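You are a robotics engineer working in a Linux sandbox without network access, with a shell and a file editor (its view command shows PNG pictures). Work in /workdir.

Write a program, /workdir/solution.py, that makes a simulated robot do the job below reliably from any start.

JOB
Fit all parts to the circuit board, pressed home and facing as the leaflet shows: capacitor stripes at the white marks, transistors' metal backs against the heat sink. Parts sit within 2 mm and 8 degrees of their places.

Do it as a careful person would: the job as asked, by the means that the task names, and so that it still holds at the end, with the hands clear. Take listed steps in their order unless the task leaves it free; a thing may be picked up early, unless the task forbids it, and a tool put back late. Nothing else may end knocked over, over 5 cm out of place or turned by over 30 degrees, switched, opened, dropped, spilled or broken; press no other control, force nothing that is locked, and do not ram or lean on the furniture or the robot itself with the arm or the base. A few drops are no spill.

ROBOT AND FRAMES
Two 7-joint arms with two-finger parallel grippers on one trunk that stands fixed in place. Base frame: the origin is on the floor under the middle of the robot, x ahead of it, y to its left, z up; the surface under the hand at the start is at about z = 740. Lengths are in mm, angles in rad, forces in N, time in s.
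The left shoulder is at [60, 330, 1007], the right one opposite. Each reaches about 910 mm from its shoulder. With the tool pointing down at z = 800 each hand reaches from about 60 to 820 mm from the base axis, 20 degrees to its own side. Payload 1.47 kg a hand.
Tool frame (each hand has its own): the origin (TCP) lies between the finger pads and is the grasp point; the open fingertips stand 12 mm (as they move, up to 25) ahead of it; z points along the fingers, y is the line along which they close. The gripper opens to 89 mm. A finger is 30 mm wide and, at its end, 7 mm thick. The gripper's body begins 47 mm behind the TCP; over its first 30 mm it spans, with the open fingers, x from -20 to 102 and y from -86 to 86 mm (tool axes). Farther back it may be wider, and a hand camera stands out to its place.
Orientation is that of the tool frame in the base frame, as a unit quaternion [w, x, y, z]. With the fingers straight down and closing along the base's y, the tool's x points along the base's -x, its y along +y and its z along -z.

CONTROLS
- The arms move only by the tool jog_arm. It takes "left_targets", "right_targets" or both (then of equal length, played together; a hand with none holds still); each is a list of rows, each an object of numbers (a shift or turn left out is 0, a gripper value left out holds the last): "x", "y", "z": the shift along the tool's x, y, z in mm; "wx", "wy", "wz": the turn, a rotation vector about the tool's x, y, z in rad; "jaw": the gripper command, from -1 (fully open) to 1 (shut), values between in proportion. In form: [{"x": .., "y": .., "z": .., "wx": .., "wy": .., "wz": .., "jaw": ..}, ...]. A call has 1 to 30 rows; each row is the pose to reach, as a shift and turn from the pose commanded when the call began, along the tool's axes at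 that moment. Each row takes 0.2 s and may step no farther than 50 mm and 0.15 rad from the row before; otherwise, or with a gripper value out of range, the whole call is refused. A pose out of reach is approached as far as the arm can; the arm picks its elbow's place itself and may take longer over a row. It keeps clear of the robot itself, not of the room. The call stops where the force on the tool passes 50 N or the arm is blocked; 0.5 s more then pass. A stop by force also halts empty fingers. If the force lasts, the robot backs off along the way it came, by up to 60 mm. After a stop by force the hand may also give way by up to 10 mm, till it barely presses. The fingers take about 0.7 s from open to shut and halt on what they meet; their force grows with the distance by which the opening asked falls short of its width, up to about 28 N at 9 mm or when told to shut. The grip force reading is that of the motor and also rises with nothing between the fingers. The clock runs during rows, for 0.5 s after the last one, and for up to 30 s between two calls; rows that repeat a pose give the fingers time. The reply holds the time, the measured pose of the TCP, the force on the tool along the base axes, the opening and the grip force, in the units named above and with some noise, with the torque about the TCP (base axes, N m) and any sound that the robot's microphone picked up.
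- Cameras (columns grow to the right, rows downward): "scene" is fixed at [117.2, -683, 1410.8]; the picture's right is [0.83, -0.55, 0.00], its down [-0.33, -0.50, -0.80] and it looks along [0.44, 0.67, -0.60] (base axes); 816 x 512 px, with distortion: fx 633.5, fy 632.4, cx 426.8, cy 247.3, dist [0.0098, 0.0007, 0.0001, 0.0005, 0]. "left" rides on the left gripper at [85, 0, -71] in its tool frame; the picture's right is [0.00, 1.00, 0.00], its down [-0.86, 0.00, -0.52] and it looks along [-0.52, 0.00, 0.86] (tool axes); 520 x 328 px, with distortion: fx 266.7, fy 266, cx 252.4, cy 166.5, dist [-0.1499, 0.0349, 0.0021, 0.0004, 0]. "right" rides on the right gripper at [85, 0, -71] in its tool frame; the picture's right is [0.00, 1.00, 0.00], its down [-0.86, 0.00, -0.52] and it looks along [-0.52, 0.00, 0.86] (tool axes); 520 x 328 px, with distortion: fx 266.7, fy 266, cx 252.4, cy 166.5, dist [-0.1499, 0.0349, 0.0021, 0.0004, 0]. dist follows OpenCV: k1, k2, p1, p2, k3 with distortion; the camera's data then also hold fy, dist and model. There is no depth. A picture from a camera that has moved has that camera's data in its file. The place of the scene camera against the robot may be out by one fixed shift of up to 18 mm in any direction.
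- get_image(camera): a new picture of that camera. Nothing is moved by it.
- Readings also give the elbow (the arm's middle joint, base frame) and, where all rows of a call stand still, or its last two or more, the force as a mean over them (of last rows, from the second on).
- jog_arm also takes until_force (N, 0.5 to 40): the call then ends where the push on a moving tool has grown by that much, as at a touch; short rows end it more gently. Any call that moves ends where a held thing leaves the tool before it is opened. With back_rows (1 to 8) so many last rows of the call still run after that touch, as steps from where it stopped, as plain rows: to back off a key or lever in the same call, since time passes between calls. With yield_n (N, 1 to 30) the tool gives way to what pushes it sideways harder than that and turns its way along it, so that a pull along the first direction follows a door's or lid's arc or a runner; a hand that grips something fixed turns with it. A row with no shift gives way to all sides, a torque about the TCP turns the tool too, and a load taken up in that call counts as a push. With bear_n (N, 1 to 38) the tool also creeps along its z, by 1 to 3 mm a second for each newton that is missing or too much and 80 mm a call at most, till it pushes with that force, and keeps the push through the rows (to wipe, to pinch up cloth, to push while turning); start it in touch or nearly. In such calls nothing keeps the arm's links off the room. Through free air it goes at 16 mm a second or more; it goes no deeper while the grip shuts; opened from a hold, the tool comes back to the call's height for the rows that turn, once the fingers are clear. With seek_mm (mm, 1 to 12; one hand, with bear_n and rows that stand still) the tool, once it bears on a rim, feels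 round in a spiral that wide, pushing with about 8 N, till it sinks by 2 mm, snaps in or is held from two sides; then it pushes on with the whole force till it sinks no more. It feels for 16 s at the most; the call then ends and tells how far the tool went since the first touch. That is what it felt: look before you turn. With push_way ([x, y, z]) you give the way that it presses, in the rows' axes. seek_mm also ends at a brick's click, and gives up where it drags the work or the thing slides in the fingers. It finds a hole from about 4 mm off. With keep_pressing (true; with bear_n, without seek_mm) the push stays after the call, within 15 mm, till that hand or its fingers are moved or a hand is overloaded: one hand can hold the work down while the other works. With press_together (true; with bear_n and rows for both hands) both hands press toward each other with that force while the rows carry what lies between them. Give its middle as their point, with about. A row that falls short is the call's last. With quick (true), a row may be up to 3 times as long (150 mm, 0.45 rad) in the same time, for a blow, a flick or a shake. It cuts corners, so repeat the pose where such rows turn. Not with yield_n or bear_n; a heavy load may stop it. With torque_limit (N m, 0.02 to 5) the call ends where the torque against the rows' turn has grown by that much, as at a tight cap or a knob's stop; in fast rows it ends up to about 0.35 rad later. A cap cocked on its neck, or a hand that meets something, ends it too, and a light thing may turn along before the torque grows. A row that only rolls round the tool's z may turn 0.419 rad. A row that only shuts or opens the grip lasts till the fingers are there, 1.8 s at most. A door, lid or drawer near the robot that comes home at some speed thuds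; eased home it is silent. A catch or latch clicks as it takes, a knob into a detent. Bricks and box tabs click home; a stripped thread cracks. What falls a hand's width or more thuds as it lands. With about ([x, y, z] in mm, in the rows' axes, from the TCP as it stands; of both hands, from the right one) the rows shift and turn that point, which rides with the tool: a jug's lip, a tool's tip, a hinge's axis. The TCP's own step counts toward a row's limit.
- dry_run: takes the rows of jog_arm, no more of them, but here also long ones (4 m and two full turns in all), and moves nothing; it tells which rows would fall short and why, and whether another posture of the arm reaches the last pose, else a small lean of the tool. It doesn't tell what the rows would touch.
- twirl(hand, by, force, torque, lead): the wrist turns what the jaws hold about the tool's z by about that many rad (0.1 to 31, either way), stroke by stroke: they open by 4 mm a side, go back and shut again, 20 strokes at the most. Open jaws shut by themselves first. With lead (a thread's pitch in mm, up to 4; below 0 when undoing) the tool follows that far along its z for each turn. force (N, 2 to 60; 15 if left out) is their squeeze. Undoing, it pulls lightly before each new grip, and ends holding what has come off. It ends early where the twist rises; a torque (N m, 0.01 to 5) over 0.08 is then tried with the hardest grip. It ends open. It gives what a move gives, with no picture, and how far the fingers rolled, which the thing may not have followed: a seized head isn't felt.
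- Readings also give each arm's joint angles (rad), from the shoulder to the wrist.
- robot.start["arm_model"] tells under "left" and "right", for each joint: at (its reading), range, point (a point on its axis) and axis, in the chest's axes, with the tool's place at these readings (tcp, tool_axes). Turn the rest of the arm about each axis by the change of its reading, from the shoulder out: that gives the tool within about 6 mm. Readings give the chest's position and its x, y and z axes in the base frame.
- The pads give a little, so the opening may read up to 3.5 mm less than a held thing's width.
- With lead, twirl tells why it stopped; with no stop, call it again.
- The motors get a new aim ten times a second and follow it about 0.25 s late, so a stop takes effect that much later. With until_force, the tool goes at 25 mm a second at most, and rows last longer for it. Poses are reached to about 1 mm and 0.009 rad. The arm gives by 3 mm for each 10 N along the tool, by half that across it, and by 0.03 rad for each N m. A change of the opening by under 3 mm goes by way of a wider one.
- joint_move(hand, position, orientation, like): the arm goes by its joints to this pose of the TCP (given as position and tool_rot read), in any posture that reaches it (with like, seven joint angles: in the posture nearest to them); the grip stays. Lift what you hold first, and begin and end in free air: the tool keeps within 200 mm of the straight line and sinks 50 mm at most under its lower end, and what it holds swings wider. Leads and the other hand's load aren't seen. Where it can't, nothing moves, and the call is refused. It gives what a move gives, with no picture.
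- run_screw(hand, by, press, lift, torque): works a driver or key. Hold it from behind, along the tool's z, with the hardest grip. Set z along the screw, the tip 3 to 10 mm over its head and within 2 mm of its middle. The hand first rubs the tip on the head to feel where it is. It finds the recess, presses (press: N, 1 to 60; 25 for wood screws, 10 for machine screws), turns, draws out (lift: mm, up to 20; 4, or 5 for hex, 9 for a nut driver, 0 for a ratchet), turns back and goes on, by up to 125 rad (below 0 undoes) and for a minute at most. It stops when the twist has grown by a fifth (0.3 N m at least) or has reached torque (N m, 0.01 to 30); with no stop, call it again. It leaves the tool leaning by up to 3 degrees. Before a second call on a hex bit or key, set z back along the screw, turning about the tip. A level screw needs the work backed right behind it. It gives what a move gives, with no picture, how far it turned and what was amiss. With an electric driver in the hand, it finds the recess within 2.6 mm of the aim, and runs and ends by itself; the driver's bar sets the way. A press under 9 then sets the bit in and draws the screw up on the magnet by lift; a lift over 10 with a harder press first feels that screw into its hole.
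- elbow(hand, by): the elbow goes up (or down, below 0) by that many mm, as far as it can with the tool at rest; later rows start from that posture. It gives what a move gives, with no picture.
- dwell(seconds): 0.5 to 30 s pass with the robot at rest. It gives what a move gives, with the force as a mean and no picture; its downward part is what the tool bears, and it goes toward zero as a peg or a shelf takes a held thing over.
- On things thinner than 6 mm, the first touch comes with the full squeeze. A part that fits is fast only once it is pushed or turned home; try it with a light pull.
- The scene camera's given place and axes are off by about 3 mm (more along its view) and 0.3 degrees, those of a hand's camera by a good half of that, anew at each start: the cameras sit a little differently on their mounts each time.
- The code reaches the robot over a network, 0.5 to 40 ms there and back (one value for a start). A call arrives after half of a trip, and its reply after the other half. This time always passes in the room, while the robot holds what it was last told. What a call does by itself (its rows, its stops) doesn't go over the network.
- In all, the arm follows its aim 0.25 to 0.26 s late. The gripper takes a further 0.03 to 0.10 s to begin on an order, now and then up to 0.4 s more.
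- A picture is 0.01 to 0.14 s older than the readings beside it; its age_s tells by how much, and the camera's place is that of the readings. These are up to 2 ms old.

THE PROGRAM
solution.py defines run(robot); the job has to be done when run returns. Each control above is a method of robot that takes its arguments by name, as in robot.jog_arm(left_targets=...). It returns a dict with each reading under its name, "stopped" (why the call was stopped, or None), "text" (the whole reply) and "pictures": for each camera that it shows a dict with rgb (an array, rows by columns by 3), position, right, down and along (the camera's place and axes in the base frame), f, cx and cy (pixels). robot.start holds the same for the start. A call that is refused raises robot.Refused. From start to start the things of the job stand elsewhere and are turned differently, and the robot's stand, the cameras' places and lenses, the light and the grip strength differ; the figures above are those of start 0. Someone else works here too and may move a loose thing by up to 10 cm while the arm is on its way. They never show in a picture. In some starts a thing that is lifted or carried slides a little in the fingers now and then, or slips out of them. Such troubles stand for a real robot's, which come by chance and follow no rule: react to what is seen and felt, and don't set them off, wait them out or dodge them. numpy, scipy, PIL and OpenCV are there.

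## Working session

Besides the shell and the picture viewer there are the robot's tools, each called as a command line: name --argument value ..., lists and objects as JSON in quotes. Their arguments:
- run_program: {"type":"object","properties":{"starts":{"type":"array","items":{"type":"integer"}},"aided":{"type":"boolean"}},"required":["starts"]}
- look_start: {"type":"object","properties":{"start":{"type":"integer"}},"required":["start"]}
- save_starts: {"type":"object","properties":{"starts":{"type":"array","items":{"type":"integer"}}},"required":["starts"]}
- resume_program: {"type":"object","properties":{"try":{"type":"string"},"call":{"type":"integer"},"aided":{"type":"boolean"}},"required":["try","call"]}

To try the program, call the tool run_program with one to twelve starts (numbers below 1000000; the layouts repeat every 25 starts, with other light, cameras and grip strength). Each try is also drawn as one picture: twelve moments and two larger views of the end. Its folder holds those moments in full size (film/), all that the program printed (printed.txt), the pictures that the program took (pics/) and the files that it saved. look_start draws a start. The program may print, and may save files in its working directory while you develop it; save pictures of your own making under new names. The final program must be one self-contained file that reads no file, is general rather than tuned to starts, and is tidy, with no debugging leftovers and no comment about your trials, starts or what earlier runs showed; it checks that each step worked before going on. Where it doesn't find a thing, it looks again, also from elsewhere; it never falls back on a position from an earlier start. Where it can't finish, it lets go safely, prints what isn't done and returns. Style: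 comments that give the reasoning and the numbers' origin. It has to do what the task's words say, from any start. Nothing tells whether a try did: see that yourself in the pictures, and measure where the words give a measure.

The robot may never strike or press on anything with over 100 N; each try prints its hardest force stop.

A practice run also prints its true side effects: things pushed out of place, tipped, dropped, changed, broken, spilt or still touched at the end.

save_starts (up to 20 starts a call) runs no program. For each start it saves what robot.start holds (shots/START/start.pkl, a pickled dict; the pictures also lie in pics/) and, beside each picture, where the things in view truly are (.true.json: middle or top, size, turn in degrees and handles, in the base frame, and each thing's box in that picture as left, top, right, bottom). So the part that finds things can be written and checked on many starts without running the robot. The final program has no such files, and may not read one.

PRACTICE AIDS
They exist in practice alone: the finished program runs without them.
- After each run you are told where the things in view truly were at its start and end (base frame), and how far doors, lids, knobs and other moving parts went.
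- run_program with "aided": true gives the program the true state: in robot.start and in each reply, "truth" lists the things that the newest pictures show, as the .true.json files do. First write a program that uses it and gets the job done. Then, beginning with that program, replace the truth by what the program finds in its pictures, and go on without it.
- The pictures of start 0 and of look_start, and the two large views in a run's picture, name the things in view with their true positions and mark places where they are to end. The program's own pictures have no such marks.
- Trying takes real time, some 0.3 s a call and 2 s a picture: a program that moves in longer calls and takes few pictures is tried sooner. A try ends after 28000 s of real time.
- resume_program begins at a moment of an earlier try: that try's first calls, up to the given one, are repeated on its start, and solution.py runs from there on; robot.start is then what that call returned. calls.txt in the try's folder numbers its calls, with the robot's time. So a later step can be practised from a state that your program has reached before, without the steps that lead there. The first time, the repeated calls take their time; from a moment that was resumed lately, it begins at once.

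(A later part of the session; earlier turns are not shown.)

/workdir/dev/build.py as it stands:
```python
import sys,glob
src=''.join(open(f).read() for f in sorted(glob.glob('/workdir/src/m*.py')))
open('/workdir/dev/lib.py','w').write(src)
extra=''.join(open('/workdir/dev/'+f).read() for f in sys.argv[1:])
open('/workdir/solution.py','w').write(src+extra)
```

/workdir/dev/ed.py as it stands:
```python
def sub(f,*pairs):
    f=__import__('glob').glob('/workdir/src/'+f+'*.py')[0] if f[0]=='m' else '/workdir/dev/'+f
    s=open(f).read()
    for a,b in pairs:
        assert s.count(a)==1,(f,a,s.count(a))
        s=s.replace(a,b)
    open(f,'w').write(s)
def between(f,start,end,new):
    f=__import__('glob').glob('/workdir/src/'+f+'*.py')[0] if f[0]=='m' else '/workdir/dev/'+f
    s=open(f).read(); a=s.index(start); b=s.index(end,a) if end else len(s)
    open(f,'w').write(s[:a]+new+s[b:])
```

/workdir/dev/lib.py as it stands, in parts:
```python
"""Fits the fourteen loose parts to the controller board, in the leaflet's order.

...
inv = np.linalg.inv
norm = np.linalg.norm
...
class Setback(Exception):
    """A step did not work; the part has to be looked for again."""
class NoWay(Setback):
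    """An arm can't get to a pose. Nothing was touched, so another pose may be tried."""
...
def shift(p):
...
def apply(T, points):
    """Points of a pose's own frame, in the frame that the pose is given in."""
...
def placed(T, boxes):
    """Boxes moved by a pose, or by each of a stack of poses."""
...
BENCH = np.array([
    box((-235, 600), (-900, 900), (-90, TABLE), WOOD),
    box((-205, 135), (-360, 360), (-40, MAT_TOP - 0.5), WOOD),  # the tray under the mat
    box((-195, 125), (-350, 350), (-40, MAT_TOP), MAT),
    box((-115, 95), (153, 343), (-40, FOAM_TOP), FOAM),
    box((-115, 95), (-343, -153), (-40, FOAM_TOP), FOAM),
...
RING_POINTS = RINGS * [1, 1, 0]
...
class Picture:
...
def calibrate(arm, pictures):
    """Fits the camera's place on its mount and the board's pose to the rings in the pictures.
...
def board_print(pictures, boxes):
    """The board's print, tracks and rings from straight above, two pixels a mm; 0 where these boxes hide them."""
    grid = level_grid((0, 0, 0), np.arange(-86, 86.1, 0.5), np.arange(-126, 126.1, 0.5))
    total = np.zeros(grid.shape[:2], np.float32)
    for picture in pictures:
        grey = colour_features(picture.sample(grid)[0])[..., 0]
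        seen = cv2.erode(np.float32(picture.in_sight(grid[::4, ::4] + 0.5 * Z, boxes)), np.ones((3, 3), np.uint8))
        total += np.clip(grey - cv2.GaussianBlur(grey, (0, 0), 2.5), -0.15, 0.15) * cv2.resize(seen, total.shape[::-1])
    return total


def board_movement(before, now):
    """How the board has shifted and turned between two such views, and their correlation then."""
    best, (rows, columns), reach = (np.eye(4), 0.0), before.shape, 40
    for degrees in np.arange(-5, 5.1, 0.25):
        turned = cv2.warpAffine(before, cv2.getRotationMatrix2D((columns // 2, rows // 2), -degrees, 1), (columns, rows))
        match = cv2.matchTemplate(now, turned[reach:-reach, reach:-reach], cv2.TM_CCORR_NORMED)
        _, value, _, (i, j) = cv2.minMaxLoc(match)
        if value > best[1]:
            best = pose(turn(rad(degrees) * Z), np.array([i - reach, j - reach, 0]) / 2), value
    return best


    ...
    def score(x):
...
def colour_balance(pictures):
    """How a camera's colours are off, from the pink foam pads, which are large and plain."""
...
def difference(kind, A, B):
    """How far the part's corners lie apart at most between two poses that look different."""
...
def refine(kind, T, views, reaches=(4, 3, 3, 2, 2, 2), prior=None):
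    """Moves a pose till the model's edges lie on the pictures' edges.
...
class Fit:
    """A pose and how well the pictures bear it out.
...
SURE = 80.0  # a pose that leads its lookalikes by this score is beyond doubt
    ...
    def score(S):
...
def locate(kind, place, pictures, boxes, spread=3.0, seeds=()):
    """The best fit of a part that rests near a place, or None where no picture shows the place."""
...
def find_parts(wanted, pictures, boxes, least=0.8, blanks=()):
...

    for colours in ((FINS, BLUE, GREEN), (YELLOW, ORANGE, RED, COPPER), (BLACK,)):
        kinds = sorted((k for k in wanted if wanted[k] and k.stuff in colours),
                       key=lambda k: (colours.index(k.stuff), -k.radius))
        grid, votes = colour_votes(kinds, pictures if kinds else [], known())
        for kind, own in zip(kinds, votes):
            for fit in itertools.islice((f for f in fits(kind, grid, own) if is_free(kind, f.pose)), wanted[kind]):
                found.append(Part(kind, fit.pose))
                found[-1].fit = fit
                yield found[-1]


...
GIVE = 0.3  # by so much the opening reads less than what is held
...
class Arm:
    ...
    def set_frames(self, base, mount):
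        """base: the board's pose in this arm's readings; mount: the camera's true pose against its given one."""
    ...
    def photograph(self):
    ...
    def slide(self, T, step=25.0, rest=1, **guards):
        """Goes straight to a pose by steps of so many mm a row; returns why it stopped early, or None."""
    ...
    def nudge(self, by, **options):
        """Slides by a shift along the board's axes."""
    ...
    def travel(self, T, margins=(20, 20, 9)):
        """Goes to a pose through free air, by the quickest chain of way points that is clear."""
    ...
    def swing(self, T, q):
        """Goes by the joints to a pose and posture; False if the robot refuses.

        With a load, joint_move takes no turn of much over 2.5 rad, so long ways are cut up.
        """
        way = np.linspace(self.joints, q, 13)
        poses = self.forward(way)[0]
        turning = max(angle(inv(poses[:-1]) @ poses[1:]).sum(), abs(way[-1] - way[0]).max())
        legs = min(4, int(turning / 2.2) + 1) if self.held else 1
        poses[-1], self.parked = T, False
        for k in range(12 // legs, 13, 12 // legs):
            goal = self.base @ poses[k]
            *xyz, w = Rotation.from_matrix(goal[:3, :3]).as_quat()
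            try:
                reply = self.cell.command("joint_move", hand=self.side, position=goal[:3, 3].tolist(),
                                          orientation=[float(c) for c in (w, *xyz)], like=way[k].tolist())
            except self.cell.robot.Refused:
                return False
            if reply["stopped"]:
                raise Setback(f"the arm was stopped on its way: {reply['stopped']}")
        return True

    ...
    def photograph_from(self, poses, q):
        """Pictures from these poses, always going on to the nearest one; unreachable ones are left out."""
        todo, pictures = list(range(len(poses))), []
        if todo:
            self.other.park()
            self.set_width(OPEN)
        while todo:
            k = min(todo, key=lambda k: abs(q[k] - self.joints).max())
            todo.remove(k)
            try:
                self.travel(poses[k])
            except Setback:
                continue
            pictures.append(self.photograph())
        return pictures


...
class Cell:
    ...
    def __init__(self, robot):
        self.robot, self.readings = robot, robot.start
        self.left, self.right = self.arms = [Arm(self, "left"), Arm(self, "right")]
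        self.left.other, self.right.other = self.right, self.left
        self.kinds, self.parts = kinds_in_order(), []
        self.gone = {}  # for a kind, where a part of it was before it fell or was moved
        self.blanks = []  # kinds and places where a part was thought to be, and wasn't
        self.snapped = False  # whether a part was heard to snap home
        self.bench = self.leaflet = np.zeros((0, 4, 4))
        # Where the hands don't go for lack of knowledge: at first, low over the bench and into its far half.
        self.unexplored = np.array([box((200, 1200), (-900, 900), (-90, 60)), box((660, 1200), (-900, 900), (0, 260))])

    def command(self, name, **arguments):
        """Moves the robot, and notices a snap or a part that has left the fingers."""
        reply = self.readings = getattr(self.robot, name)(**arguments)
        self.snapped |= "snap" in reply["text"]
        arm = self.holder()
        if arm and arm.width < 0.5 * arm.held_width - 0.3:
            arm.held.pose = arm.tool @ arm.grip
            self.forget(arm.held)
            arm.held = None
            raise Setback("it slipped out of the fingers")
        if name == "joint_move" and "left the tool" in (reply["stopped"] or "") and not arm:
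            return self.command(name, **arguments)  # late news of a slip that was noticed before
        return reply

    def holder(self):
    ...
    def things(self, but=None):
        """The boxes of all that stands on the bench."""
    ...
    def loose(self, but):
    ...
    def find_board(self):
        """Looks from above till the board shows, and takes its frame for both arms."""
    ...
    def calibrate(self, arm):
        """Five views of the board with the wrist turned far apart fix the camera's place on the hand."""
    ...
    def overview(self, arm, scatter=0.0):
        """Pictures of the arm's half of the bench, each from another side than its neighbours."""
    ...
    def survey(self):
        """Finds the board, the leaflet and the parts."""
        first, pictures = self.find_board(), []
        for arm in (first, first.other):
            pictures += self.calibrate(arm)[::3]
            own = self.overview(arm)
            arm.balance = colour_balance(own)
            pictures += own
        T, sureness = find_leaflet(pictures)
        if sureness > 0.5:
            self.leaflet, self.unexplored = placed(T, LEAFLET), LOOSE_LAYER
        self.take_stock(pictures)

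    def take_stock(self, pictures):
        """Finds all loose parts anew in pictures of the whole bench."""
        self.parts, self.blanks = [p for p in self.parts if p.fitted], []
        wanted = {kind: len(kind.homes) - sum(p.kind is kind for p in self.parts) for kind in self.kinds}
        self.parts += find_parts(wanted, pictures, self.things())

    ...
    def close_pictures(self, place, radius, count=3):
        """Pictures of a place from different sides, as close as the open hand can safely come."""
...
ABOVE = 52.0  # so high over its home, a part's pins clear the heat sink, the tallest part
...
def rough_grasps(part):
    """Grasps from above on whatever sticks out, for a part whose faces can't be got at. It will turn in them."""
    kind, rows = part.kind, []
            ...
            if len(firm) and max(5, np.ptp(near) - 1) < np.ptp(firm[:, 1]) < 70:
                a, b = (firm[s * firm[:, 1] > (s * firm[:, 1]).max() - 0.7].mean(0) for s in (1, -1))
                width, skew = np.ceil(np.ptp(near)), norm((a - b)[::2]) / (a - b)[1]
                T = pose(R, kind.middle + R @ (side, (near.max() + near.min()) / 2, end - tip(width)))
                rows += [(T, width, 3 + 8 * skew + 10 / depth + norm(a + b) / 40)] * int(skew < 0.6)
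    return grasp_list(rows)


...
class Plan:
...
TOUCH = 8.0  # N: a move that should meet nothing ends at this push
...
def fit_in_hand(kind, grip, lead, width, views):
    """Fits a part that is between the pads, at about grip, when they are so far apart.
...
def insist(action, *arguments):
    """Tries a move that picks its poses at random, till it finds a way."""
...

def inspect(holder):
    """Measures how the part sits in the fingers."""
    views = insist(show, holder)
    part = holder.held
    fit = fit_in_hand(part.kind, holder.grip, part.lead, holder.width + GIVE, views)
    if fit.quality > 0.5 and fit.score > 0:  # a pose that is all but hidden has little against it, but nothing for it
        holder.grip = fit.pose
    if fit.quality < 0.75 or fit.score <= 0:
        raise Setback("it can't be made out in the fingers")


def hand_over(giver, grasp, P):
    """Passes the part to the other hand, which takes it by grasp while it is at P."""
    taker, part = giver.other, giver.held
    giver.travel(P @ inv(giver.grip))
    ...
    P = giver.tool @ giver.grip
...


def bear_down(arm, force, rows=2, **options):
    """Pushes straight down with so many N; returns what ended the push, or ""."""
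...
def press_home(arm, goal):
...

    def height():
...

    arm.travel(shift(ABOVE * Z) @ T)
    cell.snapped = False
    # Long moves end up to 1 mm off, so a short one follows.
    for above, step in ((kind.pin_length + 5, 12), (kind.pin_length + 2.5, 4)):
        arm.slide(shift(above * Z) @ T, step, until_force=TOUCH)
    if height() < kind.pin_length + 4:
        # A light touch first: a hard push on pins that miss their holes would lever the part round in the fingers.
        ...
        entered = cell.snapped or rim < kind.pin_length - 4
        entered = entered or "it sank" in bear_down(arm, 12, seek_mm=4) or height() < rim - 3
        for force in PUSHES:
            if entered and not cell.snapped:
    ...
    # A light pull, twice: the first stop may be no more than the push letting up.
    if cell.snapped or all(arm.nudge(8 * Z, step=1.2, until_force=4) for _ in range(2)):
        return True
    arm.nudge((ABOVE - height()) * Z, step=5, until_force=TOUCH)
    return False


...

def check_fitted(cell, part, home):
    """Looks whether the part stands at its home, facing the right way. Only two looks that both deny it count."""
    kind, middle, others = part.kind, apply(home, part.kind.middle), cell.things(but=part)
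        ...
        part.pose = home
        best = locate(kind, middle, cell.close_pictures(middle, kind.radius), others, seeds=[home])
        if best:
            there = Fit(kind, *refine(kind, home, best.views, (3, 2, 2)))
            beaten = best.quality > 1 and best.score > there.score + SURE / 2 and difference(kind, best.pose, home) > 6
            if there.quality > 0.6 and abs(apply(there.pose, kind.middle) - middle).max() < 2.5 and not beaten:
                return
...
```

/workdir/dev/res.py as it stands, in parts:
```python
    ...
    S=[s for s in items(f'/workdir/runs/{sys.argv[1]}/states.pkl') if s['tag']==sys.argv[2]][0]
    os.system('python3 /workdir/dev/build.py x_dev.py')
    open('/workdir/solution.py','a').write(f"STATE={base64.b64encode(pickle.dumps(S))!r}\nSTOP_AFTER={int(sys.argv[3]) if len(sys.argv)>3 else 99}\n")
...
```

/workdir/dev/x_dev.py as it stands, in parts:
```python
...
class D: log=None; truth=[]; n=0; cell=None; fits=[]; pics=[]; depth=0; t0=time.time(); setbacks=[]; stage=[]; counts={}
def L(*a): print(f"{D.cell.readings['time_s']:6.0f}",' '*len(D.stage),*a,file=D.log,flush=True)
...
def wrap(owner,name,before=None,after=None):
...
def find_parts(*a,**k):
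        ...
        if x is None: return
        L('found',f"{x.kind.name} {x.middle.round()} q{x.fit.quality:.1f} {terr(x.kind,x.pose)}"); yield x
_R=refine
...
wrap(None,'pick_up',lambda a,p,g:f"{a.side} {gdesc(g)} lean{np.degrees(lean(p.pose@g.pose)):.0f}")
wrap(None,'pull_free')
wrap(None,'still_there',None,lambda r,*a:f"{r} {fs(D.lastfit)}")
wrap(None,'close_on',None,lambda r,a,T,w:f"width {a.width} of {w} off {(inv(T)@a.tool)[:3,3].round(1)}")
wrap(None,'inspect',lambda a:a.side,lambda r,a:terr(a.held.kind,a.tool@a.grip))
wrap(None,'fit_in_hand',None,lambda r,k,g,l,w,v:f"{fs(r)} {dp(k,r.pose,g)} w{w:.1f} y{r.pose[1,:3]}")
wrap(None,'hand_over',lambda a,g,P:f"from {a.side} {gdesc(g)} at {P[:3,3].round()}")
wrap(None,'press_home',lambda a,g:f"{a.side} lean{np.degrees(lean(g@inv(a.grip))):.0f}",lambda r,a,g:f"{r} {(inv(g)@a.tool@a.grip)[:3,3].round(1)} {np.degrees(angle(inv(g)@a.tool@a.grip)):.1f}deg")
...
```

View /tmp/o.png

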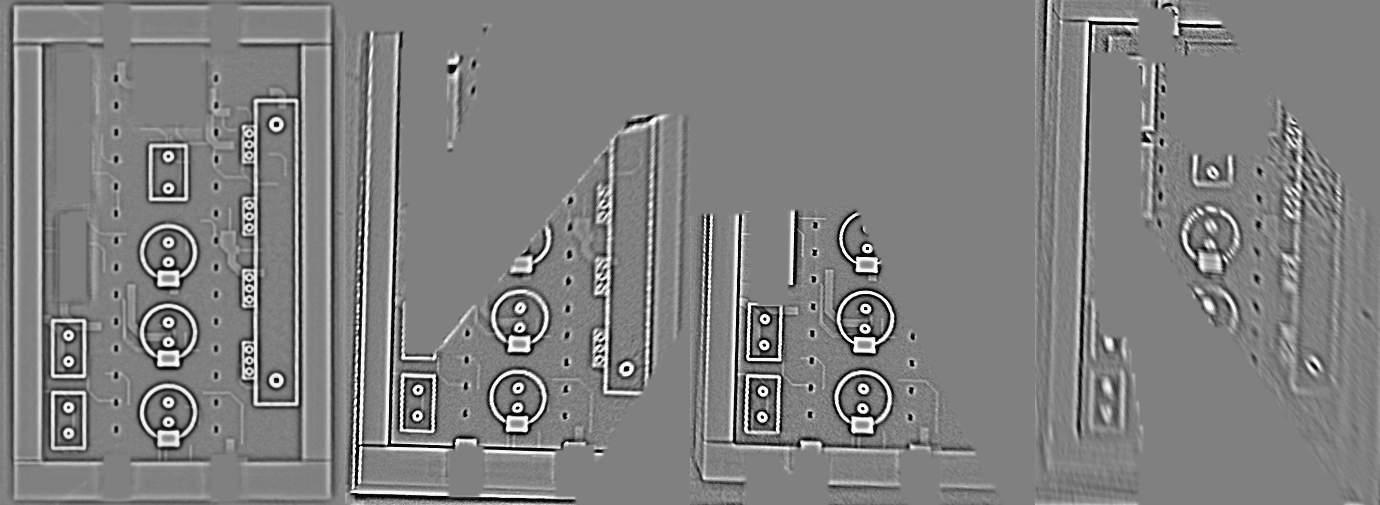

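```bash
cd /workdir; export OMP_NUM_THREADS=1 OPENBLAS_NUM_THREADS=1; cat > /tmp/e.py <<'EOF'
import sys; sys.path.insert(0,'/workdir/dev')
from ed import *
sub('m0',('fourteen','fifteen'))
sub('m3',('np.arange(-86, 86.1, 0.5), np.arange(-126, 126.1, 0.5)','np.arange(-96, 96.1, 0.5), np.arange(-140, 140.1, 0.5)'),
('''"""How the board has shifted and turned between two such views, and their correlation then."""''',
'''"""How the board has moved between two such views (by up to 20 mm and 5 degrees), and their correlation."""'''))
sub('m6',('''        self.bench = self.leaflet''','''        self.bare_board = None  # its print, as first seen
        self.bench = self.leaflet'''),
('''        reply = self.readings = getattr(self.robot, name)(**arguments)
''','''        try:
            reply = self.readings = getattr(self.robot, name)(**arguments)
        except self.robot.Refused as refusal:
            raise NoWay(f"the robot refused a move: {refusal}") from refusal
'''),
('''        first, pictures = self.find_board(), []
        for arm in (first, first.other):
            pictures += self.calibrate(arm)[::3]
            own = self.overview(arm)
            arm.balance = colour_balance(own)
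            pictures += own
''','''        first, of_board, pictures = self.find_board(), [], []
        for arm in (first, first.other):
            of_board += self.calibrate(arm)
            own = self.overview(arm)
            arm.balance = colour_balance(own)
            pictures += of_board[-5::3] + own
        self.bare_board = board_print(of_board, BENCH)
'''),
('''    def take_stock(''','''    def follow_board(self, pictures):
        """The fixture and its tray stand loose. If these pictures show that they were dragged, the frame goes along.

        A board that has not moved seems to have by up to 1.5 mm; pins find their holes from farther off than that.
        """
        T, likeness = board_movement(self.bare_board, board_print(pictures, self.things()))
        if likeness > 0.25 and norm(apply(T, RING_POINTS) - RING_POINTS, axis=1).max() > 2:
            self.leaflet = placed(inv(T), self.leaflet)
            for arm in self.arms:
                arm.set_frames(arm.base @ T, arm.mount)

    def take_stock('''))
sub('m5',('            except self.cell.robot.Refused:\n','            except NoWay:\n'))
sub('m7',('''                a, b = (firm[s * firm[:, 1] > (s * firm[:, 1]).max() - 0.7].mean(0) for s in (1, -1))
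''','''                contacts = [firm[s * firm[:, 1] > (s * firm[:, 1]).max() - 0.7] for s in (1, -1)]
                a, b = (contact.mean(0) for contact in contacts)
                sharp = 6 / (1 + max(np.ptp(contact[:, 0]) for contact in contacts))  # two corners skid off the pads
'''),('3 + 8 * skew + 10 / depth','2.7 + sharp + 8 * skew + 10 / depth'))
between('m8','def inspect(','def hand_over(','''def inspect(holder):
    """Measures how the part sits in the fingers."""
    views = insist(show, holder)
    part = holder.held
    fit = fit_in_hand(part.kind, holder.grip, part.lead, holder.width + GIVE, views)
    # A pose that is all but hidden has little against it, but no score. A poor likeness will do if two looks agree.
    if fit.quality > 0.5 and fit.score > 0:
        expected, holder.grip = holder.grip, fit.pose
        if fit.quality > 0.75 or difference(part.kind, fit.pose, expected) < 2.5:
            return
    raise Setback("it can't be made out in the fingers")


''')
sub('m8',('''    arm.travel(shift(ABOVE * Z) @ T)
    cell.snapped = False
    # Long moves end up to 1 mm off, so a short one follows.
    for above, step in ((kind.pin_length + 5, 12), (kind.pin_length + 2.5, 4)):
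        arm.slide(shift(above * Z) @ T, step, until_force=TOUCH)
''','''    # The heat sink's place is only 1.4 mm behind the transistors, which may lean: it passes their tops farther back.
    aside = 3 * X * (kind.radius > 50)
    arm.travel(shift(ABOVE * Z + aside) @ T)
    cell.snapped = False
    # Long moves end up to 1 mm off, so a short one follows.
    for above, step in (((kind.pin_length + 5) * Z + aside, 12), ((kind.pin_length + 2.5) * Z, 4)):
        arm.slide(shift(above) @ T, step, until_force=TOUCH)
'''),
('''        entered = entered or "it sank" in bear_down(arm, 12, seek_mm=4) or height() < rim - 3
''','''        if not entered:  # pins that merely catch on the board's face also sink, by about 1 mm
            felt = "it sank" in bear_down(arm, 12, seek_mm=4)
            entered = rim - height() > (1.7 if felt else 3)
'''),
('''    if cell.snapped or all(arm.nudge(8 * Z, step=1.2, until_force=4) for _ in range(2)):
        return True
    arm.nudge((ABOVE - height()) * Z, step=5, until_force=TOUCH)
''','''    if cell.snapped or all(arm.nudge(8 * Z, step=1.2, until_force=4) for _ in range(2)):
        return True
    arm.nudge((ABOVE - height()) * Z, step=5, until_force=TOUCH)
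    cell.follow_board([arm.photograph()])
'''),
('''        best = locate(kind, middle, cell.close_pictures(middle, kind.radius), others, seeds=[home])
        if best:
            there = Fit(kind, *refine(kind, home, best.views, (3, 2, 2)))
            beaten = best.quality > 1 and best.score > there.score + SURE / 2 and difference(kind, best.pose, home) > 6
''','''        pictures = cell.close_pictures(middle, kind.radius)
        cell.follow_board(pictures)
        best = locate(kind, middle, pictures, others, seeds=[home])
        if best:
            there = Fit(kind, *refine(kind, home, best.views, (3, 2, 2)))
            elsewhere = difference(kind, best.pose, home) > 6 or norm(apply(best.pose, kind.middle) - middle) > 3
            beaten = elsewhere and best.quality > 1 and best.score > there.score + SURE / 2
'''),
('''            check_fitted(cell, part, home)
''','''            if not cell.snapped:
                raise Setback("it did not snap home")
            check_fitted(cell, part, home)
'''))
sub('m4',('''                found[-1].fit = fit
''',''))
sub('x_dev.py',(" q{x.fit.quality:.1f} "," "),
("    except Setback:\n        D.n+=1;","    except NoWay as e: L('REFUSED',name,str(e)[:170],*([getattr(self,k['hand']).joints,np.array(k['like']),bool(getattr(self,k['hand']).held)] if 'like' in k else [])); raise\n    except Setback:\n        D.n+=1;"),
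("wrap(None,'pull_free')","""wrap(None,'pull_free')
def _bm(r,*a):
    fx=[(t['centre'][:2],t['yaw']) for t in D.truth if 'fixt' in t['name']]; m=norm(apply(r[0],RING_POINTS)-RING_POINTS,axis=1).max()
    if m>2 and r[1]>0.25: D.setbacks.append(f"BOARD@{D.cell.readings['time_s']:.0f}{r[0][:2,3]}")
    return f"{r[0][:2,3]} {np.degrees(r[0][1,0]):.2f}deg m{m:.1f} v{r[1]:.2f} {D.stage[-1]} {fx}"
wrap(None,'board_movement',None,_bm)"""))
EOF
python3 /tmp/e.py; python3 dev/build.py x_dev.py; grep -n "Refused" dev/x_dev.py | cut -c1-80; awk 'length>120{print FILENAME": "FNR": "length}' src/*.py | wc -l; python3 -m pyflakes dev/lib.py 2>&1 | head
```

```text
106:    except self.robot.Refused as e: L('REFUSED',name,str(e)[:170],*([getattr
21
python3.13: No module named pyflakes
```

```bash
cd /workdir/dev; export OMP_NUM_THREADS=1 OPENBLAS_NUM_THREADS=1; python3 t_bd.py | awk '{print $4,$5,$6,$7,$8}' | tr '\n' ';' | cut -c1-900
```

```text
v0.68 [-0.3 -2.4] -0.35 0.25;v0.72 [0.3 0.1] -0.1 0.25;v0.82 [-0.2 0.1] -0.1 0.25;v0.77 [0.3 0.1] -0.1 0.25;v0.50 [-0.2 0.6] -0.1 0.25;v0.50 [0.3 0.6] 0.15 0.25;v0.34 [-0.2 -0.4] -0.1 0.25;v0.51 [-0.2 0.1] -0.1 0.25;v0.36 [0.8 0.6] -0.1 0.25;v0.37 [-1.2 -0.4] -0.6 0.25;v0.85 [-0.2 0.1] -0.1 0.22;v0.69 [0.3 0.1] 0.15 0.22;v0.80 [0.3 0.1] 0.15 0.22;v0.79 [-0.2 0.1] -0.1 0.22;v0.73 [-0.7 0.1] -0.1 0.21;v0.81 [-0.2 0.1] -0.1 0.21;v0.77 [-0.2 0.1] -0.1 0.21;v0.80 [-0.2 0.1] -0.1 0.21;v0.73 [-0.2 0.6] 0.15 0.21;v0.43 [-1.8 -1.9] -0.35 0.21;v0.85 [-0.2 0.1] -0.1 0.22;v0.84 [-0.2 0.1] -0.1 0.22;v0.66 [-0.2 -0.4] -0.1 0.22;v0.82 [-0.2 0.1] -0.1 0.22;v0.57 [-0.2 0.1] -0.35 0.22;v0.49 [0.3 0.6] 0.15 0.22;v0.38 [-0.7 -1.4] -0.1 0.22;
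```

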